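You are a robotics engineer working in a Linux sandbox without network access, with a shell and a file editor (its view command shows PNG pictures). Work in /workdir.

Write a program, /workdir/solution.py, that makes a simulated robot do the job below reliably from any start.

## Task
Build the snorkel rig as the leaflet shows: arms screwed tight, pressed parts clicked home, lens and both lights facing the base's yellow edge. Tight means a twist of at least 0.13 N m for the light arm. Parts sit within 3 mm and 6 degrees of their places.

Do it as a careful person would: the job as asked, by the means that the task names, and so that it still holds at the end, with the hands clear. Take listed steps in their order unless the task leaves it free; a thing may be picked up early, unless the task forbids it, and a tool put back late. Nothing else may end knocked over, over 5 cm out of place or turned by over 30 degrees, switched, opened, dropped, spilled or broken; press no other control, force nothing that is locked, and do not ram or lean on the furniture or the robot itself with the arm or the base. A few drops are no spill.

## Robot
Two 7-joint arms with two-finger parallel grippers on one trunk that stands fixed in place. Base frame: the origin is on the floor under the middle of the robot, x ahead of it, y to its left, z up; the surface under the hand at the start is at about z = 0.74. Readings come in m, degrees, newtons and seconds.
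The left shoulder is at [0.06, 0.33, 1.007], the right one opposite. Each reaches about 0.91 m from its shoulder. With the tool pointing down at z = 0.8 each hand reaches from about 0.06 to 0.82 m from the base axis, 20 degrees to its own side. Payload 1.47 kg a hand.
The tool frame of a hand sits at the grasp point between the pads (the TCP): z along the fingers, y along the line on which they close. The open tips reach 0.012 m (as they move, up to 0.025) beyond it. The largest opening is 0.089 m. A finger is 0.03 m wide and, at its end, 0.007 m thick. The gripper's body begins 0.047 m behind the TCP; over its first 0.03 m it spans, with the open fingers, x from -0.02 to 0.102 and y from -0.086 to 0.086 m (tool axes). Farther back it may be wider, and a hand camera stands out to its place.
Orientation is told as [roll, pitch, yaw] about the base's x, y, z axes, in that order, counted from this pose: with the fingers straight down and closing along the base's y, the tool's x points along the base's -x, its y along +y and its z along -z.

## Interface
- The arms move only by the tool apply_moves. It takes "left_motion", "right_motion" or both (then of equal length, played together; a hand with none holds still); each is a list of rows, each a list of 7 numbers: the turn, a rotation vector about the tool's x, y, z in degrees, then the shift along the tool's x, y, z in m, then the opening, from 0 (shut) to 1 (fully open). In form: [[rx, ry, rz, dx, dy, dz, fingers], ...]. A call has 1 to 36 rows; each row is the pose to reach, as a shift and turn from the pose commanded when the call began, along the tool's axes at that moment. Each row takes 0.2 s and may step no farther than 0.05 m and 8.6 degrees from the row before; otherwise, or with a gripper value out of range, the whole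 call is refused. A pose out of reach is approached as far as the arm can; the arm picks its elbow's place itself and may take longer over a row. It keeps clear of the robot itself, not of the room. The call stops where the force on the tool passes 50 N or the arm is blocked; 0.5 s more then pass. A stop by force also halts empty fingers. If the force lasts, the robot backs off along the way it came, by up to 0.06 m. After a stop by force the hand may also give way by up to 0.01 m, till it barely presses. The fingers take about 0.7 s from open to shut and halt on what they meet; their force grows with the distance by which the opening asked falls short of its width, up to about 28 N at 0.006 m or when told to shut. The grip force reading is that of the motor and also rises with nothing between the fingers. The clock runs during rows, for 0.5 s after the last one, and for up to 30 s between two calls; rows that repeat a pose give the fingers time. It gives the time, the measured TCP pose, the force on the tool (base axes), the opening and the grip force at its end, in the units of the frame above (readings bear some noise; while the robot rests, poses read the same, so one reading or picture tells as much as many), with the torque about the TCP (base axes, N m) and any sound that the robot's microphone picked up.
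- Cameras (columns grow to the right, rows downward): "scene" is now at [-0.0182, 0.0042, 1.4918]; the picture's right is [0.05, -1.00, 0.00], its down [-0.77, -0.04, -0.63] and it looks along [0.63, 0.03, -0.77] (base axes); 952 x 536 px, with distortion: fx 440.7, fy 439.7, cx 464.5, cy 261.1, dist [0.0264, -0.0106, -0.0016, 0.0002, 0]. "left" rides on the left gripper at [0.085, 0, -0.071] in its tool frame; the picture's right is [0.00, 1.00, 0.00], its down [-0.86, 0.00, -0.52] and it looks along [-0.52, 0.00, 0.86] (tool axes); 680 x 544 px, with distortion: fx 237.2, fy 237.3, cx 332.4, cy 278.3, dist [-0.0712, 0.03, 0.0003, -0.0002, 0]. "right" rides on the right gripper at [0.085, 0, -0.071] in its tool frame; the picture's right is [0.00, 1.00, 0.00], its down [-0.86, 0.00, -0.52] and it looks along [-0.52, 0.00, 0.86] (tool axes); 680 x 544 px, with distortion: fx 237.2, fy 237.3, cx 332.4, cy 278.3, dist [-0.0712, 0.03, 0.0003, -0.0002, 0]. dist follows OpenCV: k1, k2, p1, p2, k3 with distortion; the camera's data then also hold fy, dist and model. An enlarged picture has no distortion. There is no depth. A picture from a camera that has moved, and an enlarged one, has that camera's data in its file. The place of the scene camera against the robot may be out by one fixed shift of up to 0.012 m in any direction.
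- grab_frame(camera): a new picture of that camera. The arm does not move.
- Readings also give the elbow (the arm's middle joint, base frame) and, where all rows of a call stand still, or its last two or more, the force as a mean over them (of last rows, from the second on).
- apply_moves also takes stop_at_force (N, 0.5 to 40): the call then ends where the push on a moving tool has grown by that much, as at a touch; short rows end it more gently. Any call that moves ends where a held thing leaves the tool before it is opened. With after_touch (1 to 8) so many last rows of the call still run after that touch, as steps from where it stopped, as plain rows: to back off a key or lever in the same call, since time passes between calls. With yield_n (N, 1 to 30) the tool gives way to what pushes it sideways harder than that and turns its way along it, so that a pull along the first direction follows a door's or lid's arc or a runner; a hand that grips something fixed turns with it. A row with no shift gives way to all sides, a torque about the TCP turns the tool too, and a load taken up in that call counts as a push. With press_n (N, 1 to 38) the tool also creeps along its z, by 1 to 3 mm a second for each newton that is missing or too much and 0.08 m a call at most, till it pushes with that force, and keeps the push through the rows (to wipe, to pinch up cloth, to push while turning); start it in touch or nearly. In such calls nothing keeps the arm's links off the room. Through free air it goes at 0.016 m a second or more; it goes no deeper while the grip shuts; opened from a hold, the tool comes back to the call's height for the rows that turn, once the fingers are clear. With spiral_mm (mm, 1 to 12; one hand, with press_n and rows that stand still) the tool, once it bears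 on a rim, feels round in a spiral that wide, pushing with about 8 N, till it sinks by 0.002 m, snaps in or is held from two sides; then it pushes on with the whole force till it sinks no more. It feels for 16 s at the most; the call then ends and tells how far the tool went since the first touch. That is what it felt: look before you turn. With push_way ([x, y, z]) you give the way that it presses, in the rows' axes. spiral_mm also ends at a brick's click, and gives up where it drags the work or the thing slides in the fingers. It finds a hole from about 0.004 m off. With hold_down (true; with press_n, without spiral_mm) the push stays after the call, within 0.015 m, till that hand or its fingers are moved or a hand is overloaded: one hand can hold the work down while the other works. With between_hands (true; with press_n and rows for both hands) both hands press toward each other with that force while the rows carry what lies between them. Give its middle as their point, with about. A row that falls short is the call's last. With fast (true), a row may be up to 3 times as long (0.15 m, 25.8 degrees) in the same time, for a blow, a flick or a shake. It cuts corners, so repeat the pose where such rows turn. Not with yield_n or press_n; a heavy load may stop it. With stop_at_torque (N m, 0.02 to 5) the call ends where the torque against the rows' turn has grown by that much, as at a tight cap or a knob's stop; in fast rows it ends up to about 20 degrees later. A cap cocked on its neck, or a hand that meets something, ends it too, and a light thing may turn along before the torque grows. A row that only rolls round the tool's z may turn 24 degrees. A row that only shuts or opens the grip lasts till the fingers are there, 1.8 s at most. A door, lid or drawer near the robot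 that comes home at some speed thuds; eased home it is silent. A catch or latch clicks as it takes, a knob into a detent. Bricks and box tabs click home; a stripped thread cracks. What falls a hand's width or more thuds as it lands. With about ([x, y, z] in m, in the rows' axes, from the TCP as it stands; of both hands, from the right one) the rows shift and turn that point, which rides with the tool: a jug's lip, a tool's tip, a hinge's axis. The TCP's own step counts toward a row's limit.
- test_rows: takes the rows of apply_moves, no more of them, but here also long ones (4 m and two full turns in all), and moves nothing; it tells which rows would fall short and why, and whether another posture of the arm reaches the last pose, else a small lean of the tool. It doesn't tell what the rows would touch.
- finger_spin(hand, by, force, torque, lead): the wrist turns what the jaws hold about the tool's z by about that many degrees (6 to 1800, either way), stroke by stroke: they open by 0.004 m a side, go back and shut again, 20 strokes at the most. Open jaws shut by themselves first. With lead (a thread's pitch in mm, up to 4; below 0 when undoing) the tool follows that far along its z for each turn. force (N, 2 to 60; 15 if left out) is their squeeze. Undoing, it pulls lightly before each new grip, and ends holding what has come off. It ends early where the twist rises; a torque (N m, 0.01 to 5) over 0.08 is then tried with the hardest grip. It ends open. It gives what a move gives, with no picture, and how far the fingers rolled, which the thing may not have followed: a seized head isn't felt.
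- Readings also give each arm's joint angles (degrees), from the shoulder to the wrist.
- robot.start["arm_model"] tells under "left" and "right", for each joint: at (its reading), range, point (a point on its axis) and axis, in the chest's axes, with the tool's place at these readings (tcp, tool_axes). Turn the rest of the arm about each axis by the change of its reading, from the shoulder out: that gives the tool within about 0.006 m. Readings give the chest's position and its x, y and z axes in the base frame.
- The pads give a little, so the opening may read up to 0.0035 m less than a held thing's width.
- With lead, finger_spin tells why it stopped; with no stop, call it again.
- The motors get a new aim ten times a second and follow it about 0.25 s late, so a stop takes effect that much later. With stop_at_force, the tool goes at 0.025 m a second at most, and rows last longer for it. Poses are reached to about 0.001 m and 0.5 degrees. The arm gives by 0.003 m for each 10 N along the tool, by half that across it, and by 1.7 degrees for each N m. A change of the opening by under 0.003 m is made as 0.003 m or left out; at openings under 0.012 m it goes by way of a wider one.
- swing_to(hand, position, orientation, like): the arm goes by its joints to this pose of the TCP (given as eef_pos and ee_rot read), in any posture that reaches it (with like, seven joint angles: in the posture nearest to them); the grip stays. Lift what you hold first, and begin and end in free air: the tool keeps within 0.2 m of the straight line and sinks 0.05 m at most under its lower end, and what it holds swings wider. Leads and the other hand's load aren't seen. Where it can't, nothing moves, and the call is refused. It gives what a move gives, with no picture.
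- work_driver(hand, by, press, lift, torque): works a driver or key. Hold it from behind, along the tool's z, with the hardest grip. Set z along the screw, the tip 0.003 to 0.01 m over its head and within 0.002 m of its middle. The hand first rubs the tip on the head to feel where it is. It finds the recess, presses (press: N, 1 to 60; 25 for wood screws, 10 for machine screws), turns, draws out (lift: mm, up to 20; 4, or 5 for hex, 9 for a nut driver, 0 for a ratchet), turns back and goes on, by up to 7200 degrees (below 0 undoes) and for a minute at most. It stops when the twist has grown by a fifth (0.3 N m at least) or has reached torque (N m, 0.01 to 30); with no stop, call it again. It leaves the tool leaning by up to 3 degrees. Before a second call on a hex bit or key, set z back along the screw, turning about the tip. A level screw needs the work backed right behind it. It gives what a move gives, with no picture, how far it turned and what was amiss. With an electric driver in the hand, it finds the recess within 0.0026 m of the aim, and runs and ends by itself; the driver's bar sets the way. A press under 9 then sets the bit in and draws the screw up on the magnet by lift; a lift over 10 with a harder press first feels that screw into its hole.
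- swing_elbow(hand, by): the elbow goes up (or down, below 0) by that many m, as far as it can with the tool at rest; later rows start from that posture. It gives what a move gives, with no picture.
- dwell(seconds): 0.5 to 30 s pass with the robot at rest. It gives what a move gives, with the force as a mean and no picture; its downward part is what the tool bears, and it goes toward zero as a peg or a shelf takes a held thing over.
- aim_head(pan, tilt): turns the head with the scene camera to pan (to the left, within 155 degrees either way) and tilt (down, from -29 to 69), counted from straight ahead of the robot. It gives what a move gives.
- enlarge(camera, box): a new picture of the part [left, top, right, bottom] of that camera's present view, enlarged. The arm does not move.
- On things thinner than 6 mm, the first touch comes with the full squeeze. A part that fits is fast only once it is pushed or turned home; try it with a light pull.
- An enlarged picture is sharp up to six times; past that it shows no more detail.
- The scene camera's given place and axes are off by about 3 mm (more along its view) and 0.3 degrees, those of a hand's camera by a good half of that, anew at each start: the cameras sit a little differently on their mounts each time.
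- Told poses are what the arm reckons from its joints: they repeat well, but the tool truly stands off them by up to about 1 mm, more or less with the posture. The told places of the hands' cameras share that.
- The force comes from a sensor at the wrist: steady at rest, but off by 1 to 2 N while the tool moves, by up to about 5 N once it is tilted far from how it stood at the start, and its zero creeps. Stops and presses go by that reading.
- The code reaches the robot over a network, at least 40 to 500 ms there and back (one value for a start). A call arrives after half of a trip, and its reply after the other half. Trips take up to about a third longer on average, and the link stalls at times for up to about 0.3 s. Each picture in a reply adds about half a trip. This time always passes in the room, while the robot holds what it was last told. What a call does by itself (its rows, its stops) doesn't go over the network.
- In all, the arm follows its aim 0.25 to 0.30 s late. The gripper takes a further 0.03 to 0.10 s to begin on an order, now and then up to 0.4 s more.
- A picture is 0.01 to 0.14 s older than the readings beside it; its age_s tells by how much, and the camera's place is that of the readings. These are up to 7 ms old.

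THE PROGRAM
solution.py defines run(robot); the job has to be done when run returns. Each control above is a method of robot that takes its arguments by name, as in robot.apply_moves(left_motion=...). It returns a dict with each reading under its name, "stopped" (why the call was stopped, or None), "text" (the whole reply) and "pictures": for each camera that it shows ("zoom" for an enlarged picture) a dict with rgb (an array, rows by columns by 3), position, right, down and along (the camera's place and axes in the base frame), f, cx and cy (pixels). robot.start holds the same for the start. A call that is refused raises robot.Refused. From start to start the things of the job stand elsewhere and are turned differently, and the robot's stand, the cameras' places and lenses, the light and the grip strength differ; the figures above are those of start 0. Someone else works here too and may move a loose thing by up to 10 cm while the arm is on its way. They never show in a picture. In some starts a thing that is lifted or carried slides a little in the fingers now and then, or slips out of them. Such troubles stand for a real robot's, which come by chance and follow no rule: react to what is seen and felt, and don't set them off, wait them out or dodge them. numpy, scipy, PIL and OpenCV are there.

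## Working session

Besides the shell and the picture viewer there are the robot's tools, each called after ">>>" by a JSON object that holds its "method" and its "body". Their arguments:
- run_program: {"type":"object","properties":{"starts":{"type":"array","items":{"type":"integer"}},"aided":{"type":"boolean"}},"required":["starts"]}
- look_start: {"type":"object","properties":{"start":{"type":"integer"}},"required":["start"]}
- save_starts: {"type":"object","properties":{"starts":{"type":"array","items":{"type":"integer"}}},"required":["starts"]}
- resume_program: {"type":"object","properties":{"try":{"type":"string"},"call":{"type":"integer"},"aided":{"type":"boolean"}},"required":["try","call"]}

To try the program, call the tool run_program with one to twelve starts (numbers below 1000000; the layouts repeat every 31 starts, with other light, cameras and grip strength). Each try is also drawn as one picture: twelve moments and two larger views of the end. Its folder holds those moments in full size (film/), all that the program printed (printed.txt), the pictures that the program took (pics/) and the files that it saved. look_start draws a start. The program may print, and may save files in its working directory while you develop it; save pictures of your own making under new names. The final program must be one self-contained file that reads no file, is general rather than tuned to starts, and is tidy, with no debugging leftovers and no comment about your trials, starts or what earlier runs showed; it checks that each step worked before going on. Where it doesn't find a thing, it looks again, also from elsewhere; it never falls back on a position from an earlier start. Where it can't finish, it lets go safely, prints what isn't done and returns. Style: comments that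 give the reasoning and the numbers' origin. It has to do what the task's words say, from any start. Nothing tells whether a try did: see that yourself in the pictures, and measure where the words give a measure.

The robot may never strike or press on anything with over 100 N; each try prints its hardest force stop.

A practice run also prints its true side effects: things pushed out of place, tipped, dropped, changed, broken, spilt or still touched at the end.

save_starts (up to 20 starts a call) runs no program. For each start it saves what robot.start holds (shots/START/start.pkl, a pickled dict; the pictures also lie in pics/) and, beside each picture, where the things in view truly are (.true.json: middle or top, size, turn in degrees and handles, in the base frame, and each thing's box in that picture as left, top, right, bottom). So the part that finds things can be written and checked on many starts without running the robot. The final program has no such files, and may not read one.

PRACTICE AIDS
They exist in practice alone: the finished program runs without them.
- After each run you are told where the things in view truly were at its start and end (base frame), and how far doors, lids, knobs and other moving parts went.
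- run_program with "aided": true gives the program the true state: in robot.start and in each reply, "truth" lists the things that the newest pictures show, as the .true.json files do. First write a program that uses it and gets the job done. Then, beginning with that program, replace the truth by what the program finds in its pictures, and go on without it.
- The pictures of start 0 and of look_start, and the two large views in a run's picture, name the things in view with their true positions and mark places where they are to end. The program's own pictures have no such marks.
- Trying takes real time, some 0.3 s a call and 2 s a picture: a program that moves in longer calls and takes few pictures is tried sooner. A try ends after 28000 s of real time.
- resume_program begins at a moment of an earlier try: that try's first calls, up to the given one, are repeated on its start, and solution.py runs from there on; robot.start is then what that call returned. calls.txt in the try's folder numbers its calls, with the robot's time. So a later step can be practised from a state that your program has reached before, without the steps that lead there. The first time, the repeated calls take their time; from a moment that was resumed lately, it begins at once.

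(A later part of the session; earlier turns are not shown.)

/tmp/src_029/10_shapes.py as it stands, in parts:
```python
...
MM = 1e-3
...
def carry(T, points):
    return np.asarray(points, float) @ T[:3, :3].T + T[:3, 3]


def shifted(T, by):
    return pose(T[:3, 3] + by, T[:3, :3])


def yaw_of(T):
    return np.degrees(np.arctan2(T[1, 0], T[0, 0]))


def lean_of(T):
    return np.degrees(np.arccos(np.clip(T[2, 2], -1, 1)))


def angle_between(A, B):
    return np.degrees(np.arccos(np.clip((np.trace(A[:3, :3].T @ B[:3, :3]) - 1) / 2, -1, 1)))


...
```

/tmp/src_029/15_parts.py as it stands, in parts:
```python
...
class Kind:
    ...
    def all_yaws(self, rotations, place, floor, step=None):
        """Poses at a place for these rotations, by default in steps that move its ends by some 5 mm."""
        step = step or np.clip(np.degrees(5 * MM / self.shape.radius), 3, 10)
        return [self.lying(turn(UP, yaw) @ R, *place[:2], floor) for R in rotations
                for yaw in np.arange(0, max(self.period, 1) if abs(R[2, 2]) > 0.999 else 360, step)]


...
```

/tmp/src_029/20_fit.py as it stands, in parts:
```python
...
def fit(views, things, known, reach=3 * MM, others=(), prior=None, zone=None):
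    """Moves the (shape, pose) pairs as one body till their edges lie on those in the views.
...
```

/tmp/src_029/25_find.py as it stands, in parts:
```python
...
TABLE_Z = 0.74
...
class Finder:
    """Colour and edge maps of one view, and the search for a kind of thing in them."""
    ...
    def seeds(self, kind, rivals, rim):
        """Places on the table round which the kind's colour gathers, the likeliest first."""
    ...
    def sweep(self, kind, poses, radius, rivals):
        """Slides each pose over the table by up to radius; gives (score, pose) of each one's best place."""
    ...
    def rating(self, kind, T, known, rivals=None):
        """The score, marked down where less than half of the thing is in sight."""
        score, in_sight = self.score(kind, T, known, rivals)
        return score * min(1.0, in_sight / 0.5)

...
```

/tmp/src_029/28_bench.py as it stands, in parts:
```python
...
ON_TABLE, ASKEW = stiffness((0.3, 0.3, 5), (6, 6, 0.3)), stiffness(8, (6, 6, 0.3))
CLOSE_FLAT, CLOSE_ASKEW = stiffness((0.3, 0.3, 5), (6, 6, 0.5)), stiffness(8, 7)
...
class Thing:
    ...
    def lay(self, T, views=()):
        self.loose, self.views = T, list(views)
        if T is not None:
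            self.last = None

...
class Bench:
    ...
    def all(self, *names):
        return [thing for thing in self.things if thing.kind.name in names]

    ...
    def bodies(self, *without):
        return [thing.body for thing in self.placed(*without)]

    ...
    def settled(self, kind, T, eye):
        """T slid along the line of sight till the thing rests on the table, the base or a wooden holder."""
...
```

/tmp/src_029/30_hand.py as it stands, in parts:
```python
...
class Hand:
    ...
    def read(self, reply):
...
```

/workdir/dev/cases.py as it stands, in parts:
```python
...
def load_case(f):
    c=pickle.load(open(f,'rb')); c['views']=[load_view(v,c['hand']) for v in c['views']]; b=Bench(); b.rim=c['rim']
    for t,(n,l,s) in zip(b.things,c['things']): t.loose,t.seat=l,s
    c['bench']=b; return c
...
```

```bash
cd /workdir && grep -n "def best_fit" -A14 src/20_fit.py; cat > /tmp/t.py <<'EOF'
exec(open('/workdir/dev/cases.py').read())
def fp(T): return f"{(T[:3,3]*1e3).round(1)}y{yaw_of(T):.1f}l{lean_of(T):.1f}"
for n in (6,7,8,11):
    c=load_case(glob.glob(f'runs/029_start76/cases/{n:03d}_*')[0]); b=c['bench']; th=b.things[c['index']]; k=th.kind; v=c['views'][0]
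    mid=carry(c['T'],k.shape.middle); F=Finder(v,c['hand']['rgb'],mid,1.2*MM); others=b.bodies(th); th.lay(None)
    rivals=F.rivals(k,others); seeds=F.seeds(k,rivals,b.rim)[:2]
    for place in seeds[:1]:
        poses=k.all_yaws(k.tumbled,place,TABLE_Z,15); t0=time.time()
        res=sorted(F.sweep(k,poses,.9*k.shape.radius,rivals),key=first,reverse=True); picks=[]
        for s,T in res:
            if len(picks)<12 and all(angle_between(T,o)>20 for _,o in picks): picks.append((s,T))
        for name,spread in(('askew',ASKEW),('close',CLOSE_ASKEW)):
          t1=time.time(); out=[]
          for s,T in picks:
            T=b.settled(k,T,v.eye); r=-1
            for _ in range(3):
                r2,P=max(((F.rating(k,P,others,rivals),P) for P in (fit([v],[(k.shape,shifted(T,4*MM*d))],spread,5*MM,others)[0] for d in (0*X,X,-X,Y,-Y,Z,-Z))),key=first)
                if r2<r+.02: break
                r,T=r2,P
            out.append((round(r,2),f'l{lean_of(T):.0f}y{yaw_of(T):.0f}'))
          print(n,name,f'{time.time()-t1:.1f}s',*[f'{a}{b_}' for a,b_ in sorted(out,reverse=True)[:6]])
EOF
python3 /tmp/t.py
```

```text
182:def best_fit(views, things, shifts, known, reach, others=()):
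183-    """The fit that meets most edges, of those that begin with the things shifted by each of these."""
184-    return max((fit(views, [(shape, shifted(T, by)) for shape, T in things], known, reach, others) for by in shifts),
185-               key=second)
6 askew 11.4s 0.81l108y76 0.79l72y-105 0.77l12y78 0.76l69y-103 0.72l91y76 0.71l72y-111
6 close 9.5s 0.87l18y78 0.76l69y-105 0.76l108y76 0.75l68y-103 0.73l18y-102 0.72l90y75
7 askew 6.6s 0.65l21y84 0.64l23y73 0.64l109y-104 0.63l71y77 0.62l161y79 0.56l126y-105
7 close 8.1s 0.79l18y79 0.69l18y80 0.68l71y77 0.67l109y-103 0.64l160y-102 0.63l160y78
8 askew 13.9s 0.76l163y-102 0.72l79y79 0.71l85y-101 0.68l17y-102 0.67l167y-103 0.66l110y-101
8 close 12.2s 0.78l18y78 0.76l163y-102 0.74l79y78 0.71l95y-102 0.7l95y78 0.69l95y78
11 askew 11.0s 0.65l164y75 0.63l19y75 0.6l101y-108 0.59l56y71 0.56l106y-97 0.55l55y58
11 close 10.6s 0.65l164y75 0.63l112y-104 0.61l20y76 0.58l69y71 0.58l101y-118 0.53l65y92
```

```bash
cd /workdir; ls; wc -l src/*.py; cat src/50_work.py
```

```text
dev
pics
runs
shots
solution.py
src
start0
    10 src/00_head.py
   242 src/10_shapes.py
   344 src/15_parts.py
   185 src/20_fit.py
   191 src/25_find.py
   297 src/28_bench.py
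    86 src/29_camera.py
   239 src/30_hand.py
   210 src/40_plan.py
   595 src/50_work.py
  2399 total
# ----------------------------------------------------------------------------------------------
# The work
# ----------------------------------------------------------------------------------------------

CATCH = 3 * MM  # a catch holds a part up by under 2 mm, a rim that it has missed by over 5 mm
ATTEMPTS = 12  # at one seat; a slip or a moved part costs one each


class Builder:
    def __init__(self, robot):
        self.robot, self.bench = robot, Bench()
        self.hands = [Hand(robot, name) for name in ("left", "right")]
        self.head = self.last_overview = None
        self.barred = []  # (hand, tool pose) pairs that have failed for the present seat
        self.subject = None  # the thing that was last chosen for that seat

    # ---- Moving about

    def travel(self, hand, goal, purpose, opening=None):
        """Takes a hand through free air to a pose, once the other is home; tells whether it got there.

        If it doesn't, or couldn't go on to the pose that is the purpose of it, that one is barred.
        """
        cloud = self.bench.cloud()
        cramped = opening and opening > hand.opening + MM and clearance(hand, hand.aim, opening, cloud) < 3 * MM
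        self.park(None if cramped else hand)
        if opening:
            hand.set_opening(opening)
        poses = find_way(hand, goal, cloud)
        if poses and hand.reaches([*poses, purpose]) and hand.follow(poses):
            return True
        self.barred.append((hand, purpose))
        return False

    def park(self, but=None):
        for hand in self.hands:
            if hand is not but and distance(hand.aim, hand.home) > 0.02:
                poses = find_way(hand, hand.home, self.bench.cloud())
                arrived = poses and hand.follow(poses)
                if not arrived and hand.aim[2, 3] < hand.home[2, 3]:
                    hand.grope((hand.home[2, 3] - hand.aim[2, 3]) * UP, 0.005)
                if not arrived or np.abs(hand.joints - HOME_JOINTS).max() > 45:
                    hand.swing_home()

    def hover(self, points, earlier=(), hands=None):
        """Brings an empty hand's camera to where it looks down on these points; gives that hand, or None.

        It likes to be 55 degrees away from the earlier views, which may take a slanting one.
        """
        middle, cloud = points.mean(0), self.bench.cloud()
        tall = [body for body in self.bench.bodies() if body[0].gap(carry(inverse(body[1]), [middle])) > 0.01]
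        options = []
        for hand, roll, height, nearer, ahead in itertools.product(
                hands or self.hands, range(-120, 121, 30), (0.1, 0.16, 0.24), (0, 0.06, 0.12), (-0.04, 0.04)[:1 + bool(earlier)]):
            axes = tool_axes(hand.bearing(middle) + 180 + roll)
            inward = unit((hand.shoulder - middle) * (1, 1, 0))
            T = pose(middle + height * UP + ahead * axes[:, 0] + nearer * inward, axes)
            if np.isfinite(hand.effort(T)):
                frame = hand.camera.frame(T)
                unseen = 1 - frame.shows(points[::max(1, len(points) // 40)], tall).mean()
                alike = max([np.cos(np.radians(55)), *(unit(frame.eye - middle) @ unit(each.view.eye - middle) for each in earlier)])
                options.append((hand.effort(T) + 8 * (height + nearer) + 4 * unseen + 6 * alike, hand, T))
        roomy = (option for option in sorted(options, key=first) if clearance(*option[1:], WIDEST, cloud) > 0.02)
        for _, hand, T in itertools.islice(roomy, 0, 20, 4):
            if self.travel(hand, T, T, WIDEST):
                return hand
        return None

    # ---- Looking

    def overview(self, fine):
        """The table from the head, with both hands out of the way: in one picture, or finer in four."""
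        self.park()
        self.head.whole.blockers = [hand.upper_arm() for hand in self.hands]
        zone = level_grid((0.2, 1.11), (-0.75, 0.76), 0.1).reshape(-1, 3)
        if self.bench.rim is not None:
            zone = np.vstack([np.c_[self.bench.rim, np.full(4, z)] for z in (TABLE_Z, TABLE_Z + 0.05)])
        view = self.head.panorama(zone) if fine else self.head.look(zone)
        self.last_overview = Finder(view, self.head.table_rgb, np.array([0.6, 0, TABLE_Z]))
        return self.last_overview

    def survey(self):
        """Checks with the head that each thing is still at its place, and seeks those that aren't."""
        bench = self.bench
        sought = bench.review(self.overview(fine=False)) + bench.missing()
        if sought:
            finder, before = self.overview(fine=True), bench.base.pose
            if bench.base in sought:
                bench.seek(finder, [bench.base], FROM_AFAR)
                # With parts on it the base's two ends look alike, but a shove doesn't turn it right round.
                if angle_between(bench.base.pose, before) > 90:
                    bench.base.lay(bench.base.pose @ upright(0, 0, 0, 180))
            bench.seek(finder, [thing for thing in sought if thing is not bench.base], FROM_AFAR)
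        bench.check_heading(self.last_overview.view)
        self.note_strays()

    def note_strays(self):
        """While a part is missing, any odd patch in the last overview may be it, and is kept clear of."""
        bench = self.bench
        bench.strays = self.last_overview.strays(bench.bodies(), bench.rim) if bench.missing() else []

    def examine(self, hand, thing, radius=0.025):
        """Takes a loose thing's exact pose from the hand camera, about radius from where it was; gives its score."""
        view = hand.camera.look(carry(thing.pose, thing.kind.rough.hull), radius)
        return self.bench.pin_down(hand.camera.finder(view, thing.middle), thing, radius)

    def give_up_on(self, thing, believed):
        self.bench.mistaken.append((thing.kind, carry(believed, thing.kind.shape.middle)))
        thing.lose(believed)

    def inspect(self, hand, thing, radius=0.025):
        believed = thing.pose
        if self.examine(hand, thing, radius) < FOUND:
            self.give_up_on(thing, believed)
            raise Trouble(f"the {thing.kind.name} isn't where it was")

    def study(self, thing):
        """Looks at a loose thing till views from two sides agree, since one alone can suit a wrong pose;
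        tells whether it is there."""
        believed, score = thing.pose, FOUND * bool(thing.views)
        for _ in range(3):
            if len(thing.views) < 2 and (hand := self.hover(carry(thing.pose, thing.kind.rough.hull), thing.views)):
                score = self.examine(hand, thing)
        if score < FOUND:
            self.give_up_on(thing, believed)
        self.note_strays()
        return score >= FOUND

    def hunt(self, thing, seat=None):
        """Seeks with the hands' cameras what the head can't make out: at its seat, at odd patches, where it
        was lost, where its colour shows, round the rig that may hide it, and then all over the table."""
        bench, kind, finder, last = self.bench, thing.kind, self.last_overview, thing.last
        if seat and last is not None and np.hypot(*(last - seat.pose(bench))[:2, 3]) < 0.08:
            hand = self.hover(carry(seat.pose(bench), kind.rough.hull))
            if hand and self.verify(hand, thing, seat, felt=False):
                return self.note_strays()
        places = [points.mean(0) for points in bench.strays[:2] if len(points) > 20]
        places += [] if last is None else [carry(last, kind.shape.middle)]
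        places += finder.seeds(kind, finder.rivals(kind, bench.bodies()), bench.rim)[:2]
        places += [] if thing is bench.base else list(carry(bench.base.pose, [(0, 0.1, 0), (0, -0.1, 0)]))
        grid = level_grid((0.34, 0.8), (-0.6, 0.61), 0.2).reshape(-1, 3)
        places += sorted(grid[bench.inland(grid) > 0.04], key=lambda place: np.linalg.norm(place - (places or grid)[0]))
        for place in places:
            patch = level_grid(*[(-0.1, 0.11)] * 2, 0.05, 0).reshape(-1, 3) + (*place[:2], TABLE_Z + 0.03)
            if hand := self.hover(patch):
                close = hand.camera.finder(hand.camera.look(patch, 0.05), patch.mean(0))
                bench.seek(close, [thing], FROM_NEAR)
                if thing.loose is not None:
                    thing.views = [close]
                    if self.study(thing):
                        return
                    thing.last = last
        raise Trouble(f"the {kind.name} is nowhere to be seen")

    def measure_hold(self, hand, views=()):
        """Takes from the hand camera how the part sits in the jaws; tells whether it has slid much."""
        kind, tool, before, others = hand.held.kind, hand.aim, hand.hold, self.bench.bodies()
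        views = [hand.camera.look(carry(tool @ before, kind.rough.hull), 0.015), *views]
        if kind.soft:
            fingers = [(finger_shape(round(hand.width / MM)), tool)]
            views = [view.narrowed(hand.opening / hand.width).place(view.pose, fingers) for view in views]
        finder = hand.camera.finder(views[0], carry(tool @ before, kind.shape.middle))
        pads, down = np.array([0, 0, tip_reach(hand.width) - 0.005]), unit(-tool[2, :3] * (1, 0, 1))
        # The pads fix the part along their closing line and against two of its turns, even when it slips.
        axes = tool[:3, :3] @ np.c_[np.cross(Y, down), Y, down]
        gripped = stiffness((0.4, 0.4, 0.7), (0.15, 0.3, 0.1), axes)
        sliding = stiffness((0.4, 0.15, 0.7), (0.3, 0.3, 2), axes)
        swivelling = stiffness((0.7, 4, 1.5), (2, 0.4, 2), axes)

        def fitted(spread, swivel=0, slide=0):
            """One view hardly tells a part that is turned and farther off from one that isn't. So the score
            has to pay for each mm and degree of slip, and least for a plain slide under the part's weight."""
            T = tool @ nudged(before, np.r_[0, np.radians(swivel), 0, slide * MM * down], pads)
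            T, _ = fit(views, [(kind.shape, T)], spread, 3 * MM, others)
            slip = offset_from(inverse(tool) @ T, before, pads)
            degrees, (aside, sunk) = np.degrees(abs(slip[1])), np.abs(slip[3:] @ np.c_[np.cross(Y, down), down]) / MM
            score = finder.score(kind, T, others)[0]
            return score - min(0.2, 0.015 * degrees + 0.025 * aside + 0.007 * sunk), score, inverse(tool) @ T, slip

        best = fitted(gripped)
        if best[0] < 0.85:
            best = max(best, *(fitted(sliding, 0, slide) for slide in (0, 3, 6, 10, 15, 22)), key=first)
        if best[0] < 0.75:
            starts = itertools.product((0, -10, 10, -22, 22, -40, 40), (0, 5, 10))
            best = max(best, *(fitted(swivelling, *start) for start in starts), key=first)
        _, score, hold, slip = best
        if score < 0.3:
            raise Trouble(f"the {kind.name} can't be made out in the hand")
        hand.hold, slid = hold, np.linalg.norm(slip[3:]) > 3 * MM or np.linalg.norm(slip[:3]) > np.radians(3)
        if slid:
            hand.firmness = max(hand.firmness - slip[5], MM)
        return slid

    def locate_rig(self, views, others):
        """Takes the base's pose from all that is mounted on it, since a press may have shifted it."""
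        bench = self.bench
        flat = upright(*bench.base.pose[:2, 3], TABLE_Z, yaw_of(bench.base.pose))
        rig = [(bench.base.kind.shape, flat), *bench.riders(bench.base, flat)]
        others = [*others, *(thing.body for thing in bench.placed(bench.base) if thing.seat is None)]
        best = (flat, 0.0)
        # Its 3 mm walls can hold a fit that is one edge out, above all along the base, where few edges tell.
        near = np.array([0 * X, X, -X, 2 * X, -2 * X, Y, -Y]) * 3 * MM
        for good, shifts in ((1, near), (0.55, level_grid(*[(-9 * MM, 10 * MM)] * 2, 6 * MM, 0).reshape(-1, 3))):
            if best[1] < good:
                best = max(best, best_fit(views, rig, shifts @ flat[:3, :3].T, RIG_ON_TABLE, 4 * MM, others), key=second)
        if best[1] < 0.3:
            raise Trouble("the base isn't where it was")
        bench.base.lay(best[0])

    def set_up(self):
        """Clears the head's view, learns where everything is, and sets the three cameras right."""
        bench, base = self.bench, self.bench.base
        for hand in self.hands:
            if self.head is None:
                hand.camera.calibrate()
                hand.move(shifted(hand.aim, UP * max(0.0, 1.05 - hand.aim[2, 3])))
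                hand.swing_home()
        self.robot.aim_head(pan=0, tilt=52)
        self.head = Camera(self.robot, "scene", self.robot.grab_frame(camera="scene")["pictures"]["scene"])
        finder = self.overview(fine=True)
        bench.find_table(finder)
        bench.seek(finder, [thing for thing in bench.things if thing.kind.name != "leaflet"], FROM_AFAR)
        self.note_strays()

        # The head's camera may be out by 12 mm and 0.3 degrees, or 24 mm on the table. A hand's look at the
        # base sets it right, and all that it saw.
        if base.pose is None:
            self.hunt(base)
        if not (hand := self.hover(carry(base.pose, base.kind.rough.hull))):
            raise Trouble("no hand gets over the base")
        self.inspect(hand, base, 0.035)
        self.park()
        view = self.head.look(carry(base.pose, base.kind.rough.hull), 0.03)
        shifts = level_grid(*[(-24 * MM, 25 * MM)] * 2, 6 * MM, 0).reshape(-1, 3)
        T, met = best_fit([view], [base.body], shifts, stiffness(0.2, 8), 5 * MM, bench.bodies(base))
        if met < 0.4:
            raise Trouble("the base has been moved")
        told, true = view.pose, self.head.whole.place(base.pose @ inverse(T) @ view.pose).pose
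        for thing in bench.placed(base):
            pixel = view.place(told).project(thing.middle)
            thing.lay(shifted(thing.pose, view.place(true).on_level(pixel, thing.middle[2])[0] - thing.middle))

    # ---- Taking and leaving

    def choose(self, seat):
        """The nearest part that has a route to this seat, with that route; failing that, what is in its way."""
        bench = self.bench
        loose = sorted((thing for thing in bench.all(seat.kind.name) if thing.loose is not None),
                       key=lambda thing: distance(thing.pose, seat.pose(bench)))
        near = [other for other in bench.placed(bench.base, *bench.all(*FURNITURE)) for thing in loose[:1]
                if other.seat is None and 0 < np.linalg.norm(other.middle - thing.middle) < 0.12]
        # Neighbours are moved only once the part itself has been studied, in case it was misjudged.
        others = near if loose and len(loose[0].views) > 1 else []
        for thing, goal in [*zip(loose, itertools.repeat(seat)), *zip(others, itertools.repeat(None))]:
< truncated lines 275-312 >
            hand.set_opening(0)
            if abs(hand.opening - route.width) > min(0.005, route.width / 2):
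                hand.set_opening(route.width + JAW_ROOM)
                thing.views = []
                raise Trouble(f"the jaws missed the {kind.name}")
        except Trouble:
            hand.move(backed(hand.aim, STANDOFF), metres=0.02)
            raise
        hand.held, hand.hold = thing, inverse(hand.aim) @ thing.pose
        hand.width, hand.firmness = route.width, route.firm
        thing.lay(None)
        return True

    def lift(self, hand, least):
        """Draws the held part straight up, by least or till it is clear of all else.

        No part weighs 2 N, so with 4 N something hangs on it: then it goes back and is let go.
        """
        thing, start, cloud = hand.held, hand.aim, self.bench.cloud()
        for height in np.arange(least, least + 0.125, 0.01):
            if thing.kind.rough.gap(carry(inverse(shifted(start, height * UP) @ hand.hold), cloud)).min() > 3 * MM:
                break
        for _ in range(5):
            touched = hand.feel((start[2, 3] + height - hand.aim[2, 3]) * UP, 0.005, 4.5)
            if not touched and hand.load()[2] > -4:
                return
            if hand.load()[2] < -4:
                break
        hand.grope((start[2, 3] - hand.aim[2, 3]) * UP, 0.002)
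        thing.lay(hand.aim @ hand.hold)
        self.barred.append((hand, start))
        self.let_go(hand)
        raise Trouble(f"the {thing.kind.name} is caught")

    def let_go(self, hand, room=RELEASE):
        hand.held = None
        hand.set_opening(hand.width + room)
        hand.move(backed(hand.aim, 0.05), metres=0.015)

    def put_down(self, hand, place):
        """Stands the held thing on the table, unless it has slid so much that this has to be planned anew."""
        thing, tool = hand.held, place @ inverse(hand.hold)
        if not self.travel(hand, shifted(tool, 0.025 * UP), tool):
            return
        with contextlib.suppress(Trouble):  # what can't be made out is lowered by feel alone
            if self.measure_hold(hand):
                return
        hand.move(shifted(place @ inverse(hand.hold), 0.02 * UP), metres=0.015)
        if not hand.grope(-0.016 * UP, 0.004):
            hand.grope(-0.006 * UP, 0.001)
        thing.lay(place)
        self.let_go(hand, JAW_ROOM)
        self.inspect(hand, thing, 0.015)

    def clear_hands(self):
        """Puts down whatever is held: in a stable way if that can be done, else as it hangs."""
        for hand, attempt in itertools.product(self.hands, range(8)):
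            if thing := hand.held:
                route, spots = Route(self.bench, self.hands, thing, None, hand, self.barred), self.bench.free_spots()
                if route.found:
                    self.put_down(hand, route.end)
                elif spots:
                    place = spots[attempt % len(spots)]
                    self.put_down(hand, thing.kind.lying((hand.aim @ hand.hold)[:3, :3], *place))
        if any(hand.held for hand in self.hands):
            raise Trouble("there is nowhere to put a part down")

    # ---- Mounting

    def lookout(self, hand, seat, tool):
        """The pose near a seat from which the camera sees most of its mouth past the held part."""
        bench, load = self.bench, (hand.held.kind.rough, hand.hold)
        receiver, cloud = seat.receiver.thing if seat.receiver else bench.base, bench.cloud()
        over = shifted(tool, (seat.travel + 0.02) * UP)
        room = min(0.01, clearance(hand, over, hand.opening, cloud, load)) - MM

        def merit(T):
            if not np.isfinite(hand.effort(T)) or clearance(hand, T, hand.opening, cloud, load) < room:
                return -np.inf
            others = [(hand.held.kind.shape, T @ hand.hold), *bench.bodies(receiver)]
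            points, _, weight, _ = hand.camera.frame(T).edges_of(*receiver.body, others, seat.zone(bench))
            nearest = np.linalg.norm(points[:, None] - seat.zone(bench)[0], axis=2).argmin(1)
            return np.bincount(nearest, weight, len(seat.mouths)).min()
        ahead = unit(tool[:3, 0] * (1, 1, 0))
        return max([over, *(shifted(over, turn(UP, a) @ ahead * 0.035) for a in range(90, 271, 45))], key=merit)

    def sight(self, hand, seat):
        """Measures the part in the hand and its seat with the same camera; tells whether the part has slid."""
        bench, kind = self.bench, hand.held.kind
        mouths, span = seat.zone(bench)
        wide = hand.camera.look(carry(bench.base.pose, bench.base.kind.rough.hull), 0.01)
        close = [hand.camera.look(np.vstack([mouth - span * UP / 2, mouth]), 0.8 * span) for mouth in mouths]
        slid = self.measure_hold(hand, close)
        load = (kind.shape, hand.aim @ hand.hold)
        self.locate_rig([wide, *close], [load])
        receiver = seat.receiver.thing if seat.receiver else bench.base
        nominal = bench.base.pose @ seat.receiver.place if seat.receiver else bench.base.pose
        T, met = fit(close, [receiver.body], stiffness((0.15, 0.15, 0.5), (1, 1, 0.3)), 2 * MM,
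                     [load, *bench.bodies(receiver)], nominal, seat.zone(bench))
        if met > 0.35 and seat.receiver:
            receiver.seat = inverse(bench.base.pose) @ T
        elif met > 0.35:
            receiver.lay(T)
        return slid

    def spiral(self, hand):
        """Feels round on the rim for the way in, lightly, since 7 N sideways would drag the base."""
        why = hand.play([hand.aim] * 3, press_n=5, spiral_mm=3, push_way=(-UP @ hand.aim[:3, :3]).tolist())
        return not re.search("slid|drag", str(why))

    def peck(self, hand, seat, level):
        """Seeks the way in by straight pushes. A spiral high on the rig would rock it and walk it round.

        A peg's chamfer and play take up 1.1 mm, so places 1.9 mm apart leave no gap.
        """
        middle = shifted(hand.aim, (level + seat.travel + 2.5 * MM - hand.aim[2, 3]) * UP)
        for radius, first_angle in ((1.9, 0), (3.3, 30), (3.8, 0)):
            for angle in range(first_angle, 360, 60):
                over = shifted(middle, turn(UP, angle) @ X * radius * MM)
                hand.play([shifted(hand.aim, (over - hand.aim)[2, 3] * UP), over, over])
                hand.feel(-(seat.travel + 2.5 * MM) * UP, force=9)
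                if hand.pose[2, 3] - level < seat.travel / 2:
                    return True
        return False

    def insert(self, hand, seat, level):
        """Lowers the part till the hand is at this level; tells whether it got as far as the catch or thread.

        A light touch stops it first. Then it pushes harder, as a chamfer or a snug fit may ask, and if that
        doesn't help it searches, once.
        """
        enough, may_search = seat.travel - 2.5 * MM if seat.fixing == "screw" else CATCH, True
        for force in (4, *[9] * 7):
            before = hand.pose[2, 3] - level
            hand.feel(-(before + 2.5 * MM) * UP, force=force)
            if hand.pose[2, 3] - level < enough:
                return True
            if before - (hand.pose[2, 3] - level) > MM:
                hand.bear(0)
            elif may_search and (self.peck(hand, seat, level) if seat.aimed else self.spiral(hand)):
                may_search = False
            else:
                break
        return False

    def press(self, hand):
        """Presses harder step by step till the catch clicks, as push fits take 6 to 30 N; tells whether it holds."""
        for push in (7, 13, 19, 25, 30, 34):
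            if not hand.clicked:
                hand.bear(push)
        hand.bear(0)
        if hand.clicked:
            return True
        # No click was heard, so a pull has to tell; 4 N is too little to raise the base.
        hand.bear(-4)
        hand.bear(-4)
        holds = hand.load()[2] < -3
        hand.bear(0)
        return holds

    def screw(self, hand, seat, level):
        """Runs an arm down its thread; tells whether it came tight, and at the bottom."""
        axis = seat.pose(self.bench)[:3, 3]
        # The wrist turns about the tool's own axis, so that is where the arm has to be.
        if np.hypot(*hand.hold[:2, 3]) > 1.5 * MM or lean_of(hand.hold @ pose(rotation=HANGING)) > 2:
            hand.set_opening(hand.width + RELEASE)
            hand.move(pose((*axis[:2], hand.aim[2, 3]), tool_axes(yaw_and_lean(hand.aim)[0])))
        fresh, tight, turned = hand.pose[2, 3] - level > CATCH, False, 0
        for twist in TWISTS:
            if not tight:
                tight, rolled = hand.spin(1440, twist)
                turned += rolled
        # The thread takes three turns. Tight within the first, it has started askew.
        if fresh and tight and turned < 360:
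            hand.spin(-540, TWISTS[0])
            return False
        return tight

    def drive(self, hand, seat, level):
        """Takes the held part down into its seat, makes it fast and lets go; False if it sticks, still held."""
        thing, base, start, hand.clicked = hand.held, self.bench.base, hand.aim, False
        if not self.insert(hand, seat, level):
            return False
        # The part has found the seat, so that is where the rig is, whether it was misjudged or has been dragged.
        base.lay(shifted(base.pose, (hand.pose - start)[:3, 3] * (1, 1, 0)))
        if seat.fixing == "press" and not self.press(hand):
            return False
        felt = seat.fixing != "screw" or self.screw(hand, seat, level)
        thing.lose(shifted(seat.pose(self.bench), np.clip(hand.pose[2, 3] - level, 0, seat.travel) * UP))
        self.let_go(hand)
        self.verify(hand, thing, seat, felt)
        if seat.thing is None:
            raise Trouble(f"the {thing.kind.name} isn't home")
        return True

    def mount(self, hand, seat, end):
        """Puts the held part in its seat, unless it has slid so much that this has to be planned anew."""
        bench = self.bench
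        spin = inverse(seat.pose(bench)) @ end
        for _ in range(2):
            tool = seat.pose(bench) @ spin @ inverse(hand.hold)
            if not self.travel(hand, self.lookout(hand, seat, tool), tool) or self.sight(hand, seat):
                return
            tool = seat.pose(bench) @ spin @ inverse(hand.hold)
            hand.move(*(shifted(tool, (seat.travel + over) * UP) for over in (0.015, 0.003)), metres=0.015)
            hand.unloaded = hand.force
            if self.drive(hand, seat, tool[2, 3]):
                return
            self.lift(hand, tool[2, 3] + seat.travel + 0.015 - hand.aim[2, 3])
        self.barred.append((hand, tool))
        raise Trouble(f"the {seat.kind.name} doesn't go in")

    def verify(self, hand, thing, seat, felt):
        """Looks whether a part is in its seat, on its way in, or not there; tells whether it was seen.

        Unless it is plainly home it is also looked at from another side. If it was felt to go home,
        a poor sight of it will do; what has to be made fast counts only then.
        """
        bench, kind, finders = self.bench, thing.kind, []
        home, others = seat.pose(bench), bench.bodies(thing)
        hull = carry(home, kind.rough.hull)
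        points = np.vstack([hull, hull + min(seat.travel, 0.03) * UP])

        def fitted(rise):
            T, _ = fit([finder.view for finder in finders], [(kind.shape, shifted(home, rise * UP))],
                       stiffness((1, 1, 3), (0.4, 0.4, 3)), 4 * MM, others)
            return np.mean([finder.score(kind, T, others)[0] for finder in finders]) - 0.1 * (rise > 0), T

        while hand:
            finders.insert(0, hand.camera.finder(hand.camera.look(points, 0.012), hull.mean(0)))
            score, T = fitted(0)
            if score < 0.75:
                score, T = max(map(fitted, np.arange(0, seat.travel + 0.005, 0.005)), key=first)
            plain = score > FOUND and (T - home)[2, 3] < 4 * MM
            hand = None if plain or len(finders) > 1 else self.hover(points, finders)
        if score < (0.25 if felt else FOUND):
            return False
        rise = (T - home)[2, 3] if felt else seat.rise(bench, T)
        if felt if seat.fixing else rise < 4 * MM:
            thing.seat, seat.thing = inverse(bench.base.pose) @ home, thing
        else:
            thing.lay(T, finders)
        return True

    def fill(self, seat):
        """Brings a part to this seat, by way of the table where it has to; each turn of the loop plans anew."""
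        bench, goal = self.bench, seat
        self.clear_hands()
        self.survey()
        # After a failed attempt, how the part lies is not taken on trust.
        if self.subject and self.subject.loose is not None:
            self.subject.views = []
            self.study(self.subject)
        for thing in bench.missing():
            if thing.kind is seat.kind and seat.thing is None:
                self.hunt(thing, seat)
        for _ in range(30):
            if seat.thing:
                return
            if hand := next((hand for hand in self.hands if hand.held), None):
                route = Route(bench, self.hands, hand.held, goal, hand, self.barred)
                if not route.found:
                    break
                if route.final:
                    self.mount(hand, seat, route.end)
                else:
                    self.put_down(hand, route.end)
                continue
            thing, route = self.choose(seat)
            hand, goal = route.hand, route.seat
            if self.take(thing, route):
                # A part that is already part of the way in is driven on from there.
                rise = seat.rise(bench, hand.aim @ hand.hold) if goal else np.inf
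                if rise > seat.mouths[0, 2] - 2 * MM or not self.drive(hand, seat, hand.aim[2, 3] - rise):
                    self.lift(hand, LIFT)
        if seat.thing is None:
            raise Trouble(f"no way takes the {seat.kind.name} home")

    def persist(self, step, *arguments):
        """Takes a step up again after each trouble; gives the last one if it never got through."""
        self.barred, self.bench.mistaken, self.subject, trouble = [], [], None, None
        for _ in range(ATTEMPTS):
            try:
                return step(*arguments)
            except Exception as error:  # a refused call or a fit that breaks down is met like any Trouble
                trouble = error
        return trouble

    def build(self):
        seats = leaflet_seats()
        trouble = self.persist(self.set_up)
        for seat in seats:
            trouble = trouble or self.persist(self.fill, seat)
        self.persist(self.clear_hands)
        self.persist(self.park)
        if trouble:
            print(f"Stopped: {trouble}. Not mounted:", ", ".join(seat.kind.name for seat in seats if not seat.thing))
        else:
            print("The snorkel rig is built.")


def run(robot):
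    Builder(robot).build()
```

```bash
cd /workdir; cat src/30_hand.py
```

```text
# ----------------------------------------------------------------------------------------------
# The hands
# ----------------------------------------------------------------------------------------------

HANGING = np.diag([-1.0, 1.0, -1.0])  # the tool's axes at roll = pitch = yaw = 0
WIDEST = 0.089
MOST_ROWS = 36
HOME_JOINTS = np.array([-140.0, 55, 145, 127, -30, 100, 35])  # elbow up and out, each joint well inside its range
UPPER_ARM = Shape(lambda s: s.rod(95, (-90, 300)), 30.0)  # from the shoulder, as wide as the head sees it
GIVE = np.array([0.15, 0.15, 0.3]) * MM  # for each newton, along the tool's axes, as the robot's description has it
THREAD_LEAD = 1.25  # mm a turn, as on the posts' 8 mm threads
# N m, call by call: well over the 0.13 asked for, and under the 0.22 at which pads of the usual
# strength slip. The thread's three turns take up the first call; the last two are for a weak grip.
TWISTS = (0.19, 0.19, 0.17, 0.15)


class Trouble(Exception):
    """A move didn't do what it should; the table is looked over and the step is taken up again."""


def tool_axes(yaw, lean=(0.0, 0.0)):
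    """The tool turned by yaw about the vertical, then leaned by a level rotation vector (degrees)."""
    return Rotation.from_rotvec([*lean, 0], degrees=True).as_matrix() @ turn(UP, yaw) @ HANGING


def yaw_and_lean(T):
    axis = np.cross(-UP, T[:3, 2])
    lean = unit(axis) * np.degrees(np.arctan2(np.linalg.norm(axis), -T[2, 2]))
    return yaw_of(Rotation.from_rotvec(-lean, degrees=True).as_matrix() @ T[:3, :3] @ HANGING), lean[:2]


class Hand:
    """One arm with its gripper: keeps the readings and turns wanted poses into rows."""

    def __init__(self, robot, name):
        self.robot, self.name = robot, name
        self.side = 1 if name == "left" else -1
        self.shoulder = np.array([0.06, 0.33 * self.side, 1.007])
        self.clicked = False
        self.read(robot.start)
        # The commanded pose. The arm follows it more closely than the readings' noise of 0.3 mm.
        self.aim = self.pose
        self.unloaded = self.force
        self.fingers = 1.0
        self.held = self.hold = None  # the thing in the jaws, and its pose in the tool's frame
        self.width = self.firmness = None  # of that grasp
        # Out to its own side, where neither the hand nor the arm hides the table from the head.
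        self.home = pose((0.32, 0.53 * self.side, 1.1), tool_axes(180 + 40 * self.side))
        self.camera = HandCamera(self)

    def read(self, reply):
        def value(key):
            return np.array(reply[f"{self.name}_{key}"], float)
        axes = Rotation.from_euler("xyz", value("ee_rot"), degrees=True).as_matrix() @ HANGING
        self.pose = pose(value("eef_pos"), axes)
        self.force, self.opening, self.joints = value("wrist_force"), float(value("opening")), value("joint angles")
        self.elbow = value("elbow")
        self.clicked |= bool(re.search("snap|click", str(reply.get("heard"))))
        return reply

    def upper_arm(self):
        return UPPER_ARM, pose(self.shoulder, resting(self.shoulder - self.elbow).T)

    def wrist(self, tcp, along, forearm=None):
        """Where the forearm ends: 0.247 m up the tool and 0.076 m aside, by robot.start["arm_model"].

        Aside is toward the side that the forearm comes from, which for a stretched arm is the shoulder's.
        """
        axle = tcp - 0.247 * along
        inward = self.shoulder - axle if forearm is None else forearm
        return axle + 0.076 * unit(inward - along * (inward * along).sum(-1, keepdims=True))

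    def wrists(self, T):
        """The places where the wrist may be for a tool pose, since the arm picks its elbow's place itself:
        raised, and swung to either side. The links of 0.298 and 0.351 m tell how steep the forearm is."""
        straight = self.wrist(T[:3, 3], T[:3, 2])
        span, inward = np.linalg.norm(self.shoulder - straight), unit(self.shoulder - straight)
        steep = np.arccos(min(1.0, (span ** 2 + 0.351 ** 2 - 0.298 ** 2) / (2 * span * 0.351))) + np.radians(13)
        aside, swing = unit(np.cross(inward, UP)), np.radians([[-40], [0], [40]])
        raised = np.cos(swing) * np.cross(aside, inward) + np.sin(swing) * aside
        return np.vstack([straight, self.wrist(T[:3, 3], T[:3, 2], np.cos(steep) * inward + np.sin(steep) * raised)])

    def effort(self, T, slack=0.0, rolls=True):
        """How awkward tool poses are for this arm: about 0 at ease, 1 near a limit, infinite beyond.

        Upper arm and forearm make 0.648 m; the last joint ends with the camera toward the forearm.
        """
        tcp, along, camera = T[..., :3, 3], T[..., :3, 2], T[..., :3, 0]
        arm = self.wrist(tcp, along) - self.shoulder
        stretch, arm = np.linalg.norm(arm, axis=-1), unit(arm)
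        bend = (arm * along).sum(-1)
        roll = np.degrees(np.arccos(np.clip((unit(arm - along * bend[..., None]) * camera).sum(-1), -1, 1))) * rolls
        beyond = (stretch > 0.644 + slack) | (stretch < 0.17 - slack) | (roll > 150)
        return np.where(beyond, np.inf, np.maximum(0, (stretch - 0.54) / 0.09) ** 2 + (roll / 150) ** 4 + 0.1 * roll / 150)

    def bearing(self, position):
        return np.degrees(np.arctan2(position[1] - self.shoulder[1], position[0] - self.shoulder[0]))

    def roll(self, T):
        """The wrist's turn for a pose, 0 with the camera straight away from the shoulder.

        The last joint ends at 175 degrees either way, so no move may take this through 180.
        """
        return wrapped(yaw_and_lean(T)[0] - self.bearing(T[:3, 3]) - 180)

    def present_roll(self):
        roll = self.roll(self.aim)
        return roll - 360 * np.round((roll - self.side * self.joints[6]) / 360)

    def steps(self, poses, metres=0.048, degrees=8.0):
        """Poses a row apart along straight lines from the present aim through these poses."""
        here, roll, out = self.aim, self.present_roll(), []
        for there in poses:
            lean, next_lean = yaw_and_lean(here)[1], yaw_and_lean(there)[1]
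            next_roll = self.roll(there)
            if abs(wrapped(next_roll - roll)) < 25 and abs(roll + wrapped(next_roll - roll)) < 205:
                next_roll = roll + wrapped(next_roll - roll)
            yaw = roll + self.bearing(here[:3, 3]) + 180
            spin = next_roll + self.bearing(there[:3, 3]) + 180 - yaw
            swing = abs(spin) + np.linalg.norm(next_lean - lean)
            n = int(np.ceil(max(distance(here, there) / metres, swing / degrees, 1)))
            out += [pose(here[:3, 3] + (there[:3, 3] - here[:3, 3]) * t, tool_axes(yaw + spin * t, lean + (next_lean - lean) * t))
                    for t in np.arange(1, n + 1) / n]
            here, roll = there, next_roll
        return out

    def rows(self, poses):
        """Rows for these poses. A turn is counted on past 180 degrees, so that it doesn't go back the long way."""
        rows, last = [], np.zeros(3)
        for move in (inverse(self.aim) @ T for T in poses):
            vector = Rotation.from_matrix(move[:3, :3]).as_rotvec(degrees=True)
            last = min(vector, vector - 360 * unit(vector), key=lambda v: np.linalg.norm(v - last))
            rows.append([*map(float, last), *map(float, move[:3, 3]), self.fingers])
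        return rows

    def reaches(self, poses):
        """Whether the arm, from its present posture, could follow these poses to within 8 mm and 3 degrees."""
        poses = poses[::-1][::-(-len(poses) // MOST_ROWS)][::-1]
        text = self.robot.test_rows(**{f"{self.name}_motion": self.rows(poses)})["text"]
        return all(float(metres) < 0.008 and float(degrees) < 3
                   for metres, degrees in re.findall(r"short by ([\d.]+) m and ([\d.]+) degrees", text))

    def play(self, poses, **options):
        """Plays poses as rows; gives why the arm stopped, or None. Jaws that close right up have lost their part."""
        stopped = None
        for i in range(0, len(poses), MOST_ROWS):
            chunk = poses[i:i + MOST_ROWS]
            stopped = self.read(self.robot.apply_moves(**{f"{self.name}_motion": self.rows(chunk)}, **options))["stopped"]
            self.aim = self.pose if stopped else chunk[-1]
            if self.held and self.opening < 0.5 * self.width:
                thing, self.held = self.held, None
                hanging = self.pose @ self.hold
                thing.lose(thing.kind.lying(hanging[:3, :3], *carry(hanging, thing.kind.shape.middle)[:2], TABLE_Z))
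                raise Trouble(f"the {thing.kind.name} slipped out of the hand")
            if stopped:
                break
        return stopped

    def follow(self, poses):
        """Goes through free air by poses a row apart and comes to rest; tells whether it got there.

        An arm that falls short doesn't stop the call, so only the readings tell. One that meets
        something goes two rows back along its way.
        """
        way = [self.aim, *poses]
        for i in range(0, len(poses), MOST_ROWS - 1):
            stretch = poses[i:i + MOST_ROWS - 1]
            for attempt in itertools.count():
                if self.play([*stretch, stretch[-1]]):
                    reached = np.argmin([distance(T, self.aim) + 0.005 * angle_between(T, self.aim) for T in way])
                    self.play(self.steps([way[max(0, reached - 2)]]))
                    return False
                if distance(self.pose, self.aim) < 2 * MM and angle_between(self.pose, self.aim) < 1.5:
                    break
                self.aim = self.pose
                stretch = self.steps(stretch[-1:])
                if attempt == 2 or len(stretch) > 4:
                    return False
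        return True

    def move(self, *poses, metres=0.048):
        if not self.follow(self.steps(poses, metres)):
            raise Trouble(f"the {self.name} hand didn't get through")

    def feel(self, by, metres=0.002, force=4):
        """Shifts straight by a vector till the hand touches something; tells whether it did.

        A stop comes 0.25 s late, so at 2 mm a row a touch of 4 N peaks at some 12 N.
        """
        start, n = self.aim, max(1, int(np.ceil(np.linalg.norm(by) / metres)))
        stopped = self.play([shifted(start, by * t) for t in np.arange(1, n + 1) / n], stop_at_force=force)
        if stopped and "row's line" in stopped:
            self.aim = shifted(start, unit(by) * (unit(by) @ (self.pose - start)[:3, 3]))
        return bool(stopped)

    def grope(self, by, metres):
        """As feel, but a touch counts only if it comes again, since the force reading jitters on the move."""
        goal = self.aim[:3, 3] + by
        for attempt in range(4):
            before = self.aim
            if not self.feel(goal - before[:3, 3], 0.002 if attempt % 2 else metres):
                return False
            if attempt and distance(before, self.aim) < 1.2 * MM:
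                break
        return True

    def load(self):
        return self.force - self.unloaded

    def bear(self, push):
        """One step toward pushing straight down with this force.

        A plain push would also shove sideways by half as much, since the arm gives unevenly.
        """
        axes = self.aim[:3, :3]
        self.play([shifted(self.aim, axes @ (GIVE * ((self.load() - push * UP) @ axes)))] * 2)

    def set_opening(self, width):
        fingers = float(np.clip(width / WIDEST, 0, 1))
        if fingers != self.fingers or abs(width - self.opening) > 3 * MM:
            self.fingers = fingers
            self.play([self.aim])

    def swing_home(self):
        """Goes home by the joints, which also undoes a posture that has drifted toward their limits."""
        angles = Rotation.from_matrix(self.home[:3, :3] @ HANGING).as_euler("xyz", degrees=True)
        with contextlib.suppress(self.robot.Refused):
            self.read(self.robot.swing_to(hand=self.name, position=self.home[:3, 3].tolist(),
                                          orientation=angles.tolist(), like=HOME_JOINTS.tolist()))
            self.aim = self.pose
        if distance(self.aim, self.home) > 0.02:
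            self.move(self.home)

    def spin(self, degrees, twist):
        """Turns what the jaws hold on its thread by up to so many degrees; gives whether it came tight, and how far it went."""
        reply = self.read(self.robot.finger_spin(hand=self.name, by=degrees, lead=np.copysign(THREAD_LEAD, degrees),
                                                 torque=twist))
        self.aim = self.pose
        return "torque" in str(reply["stopped"]), reply.get("fingers rolled", 0)
```

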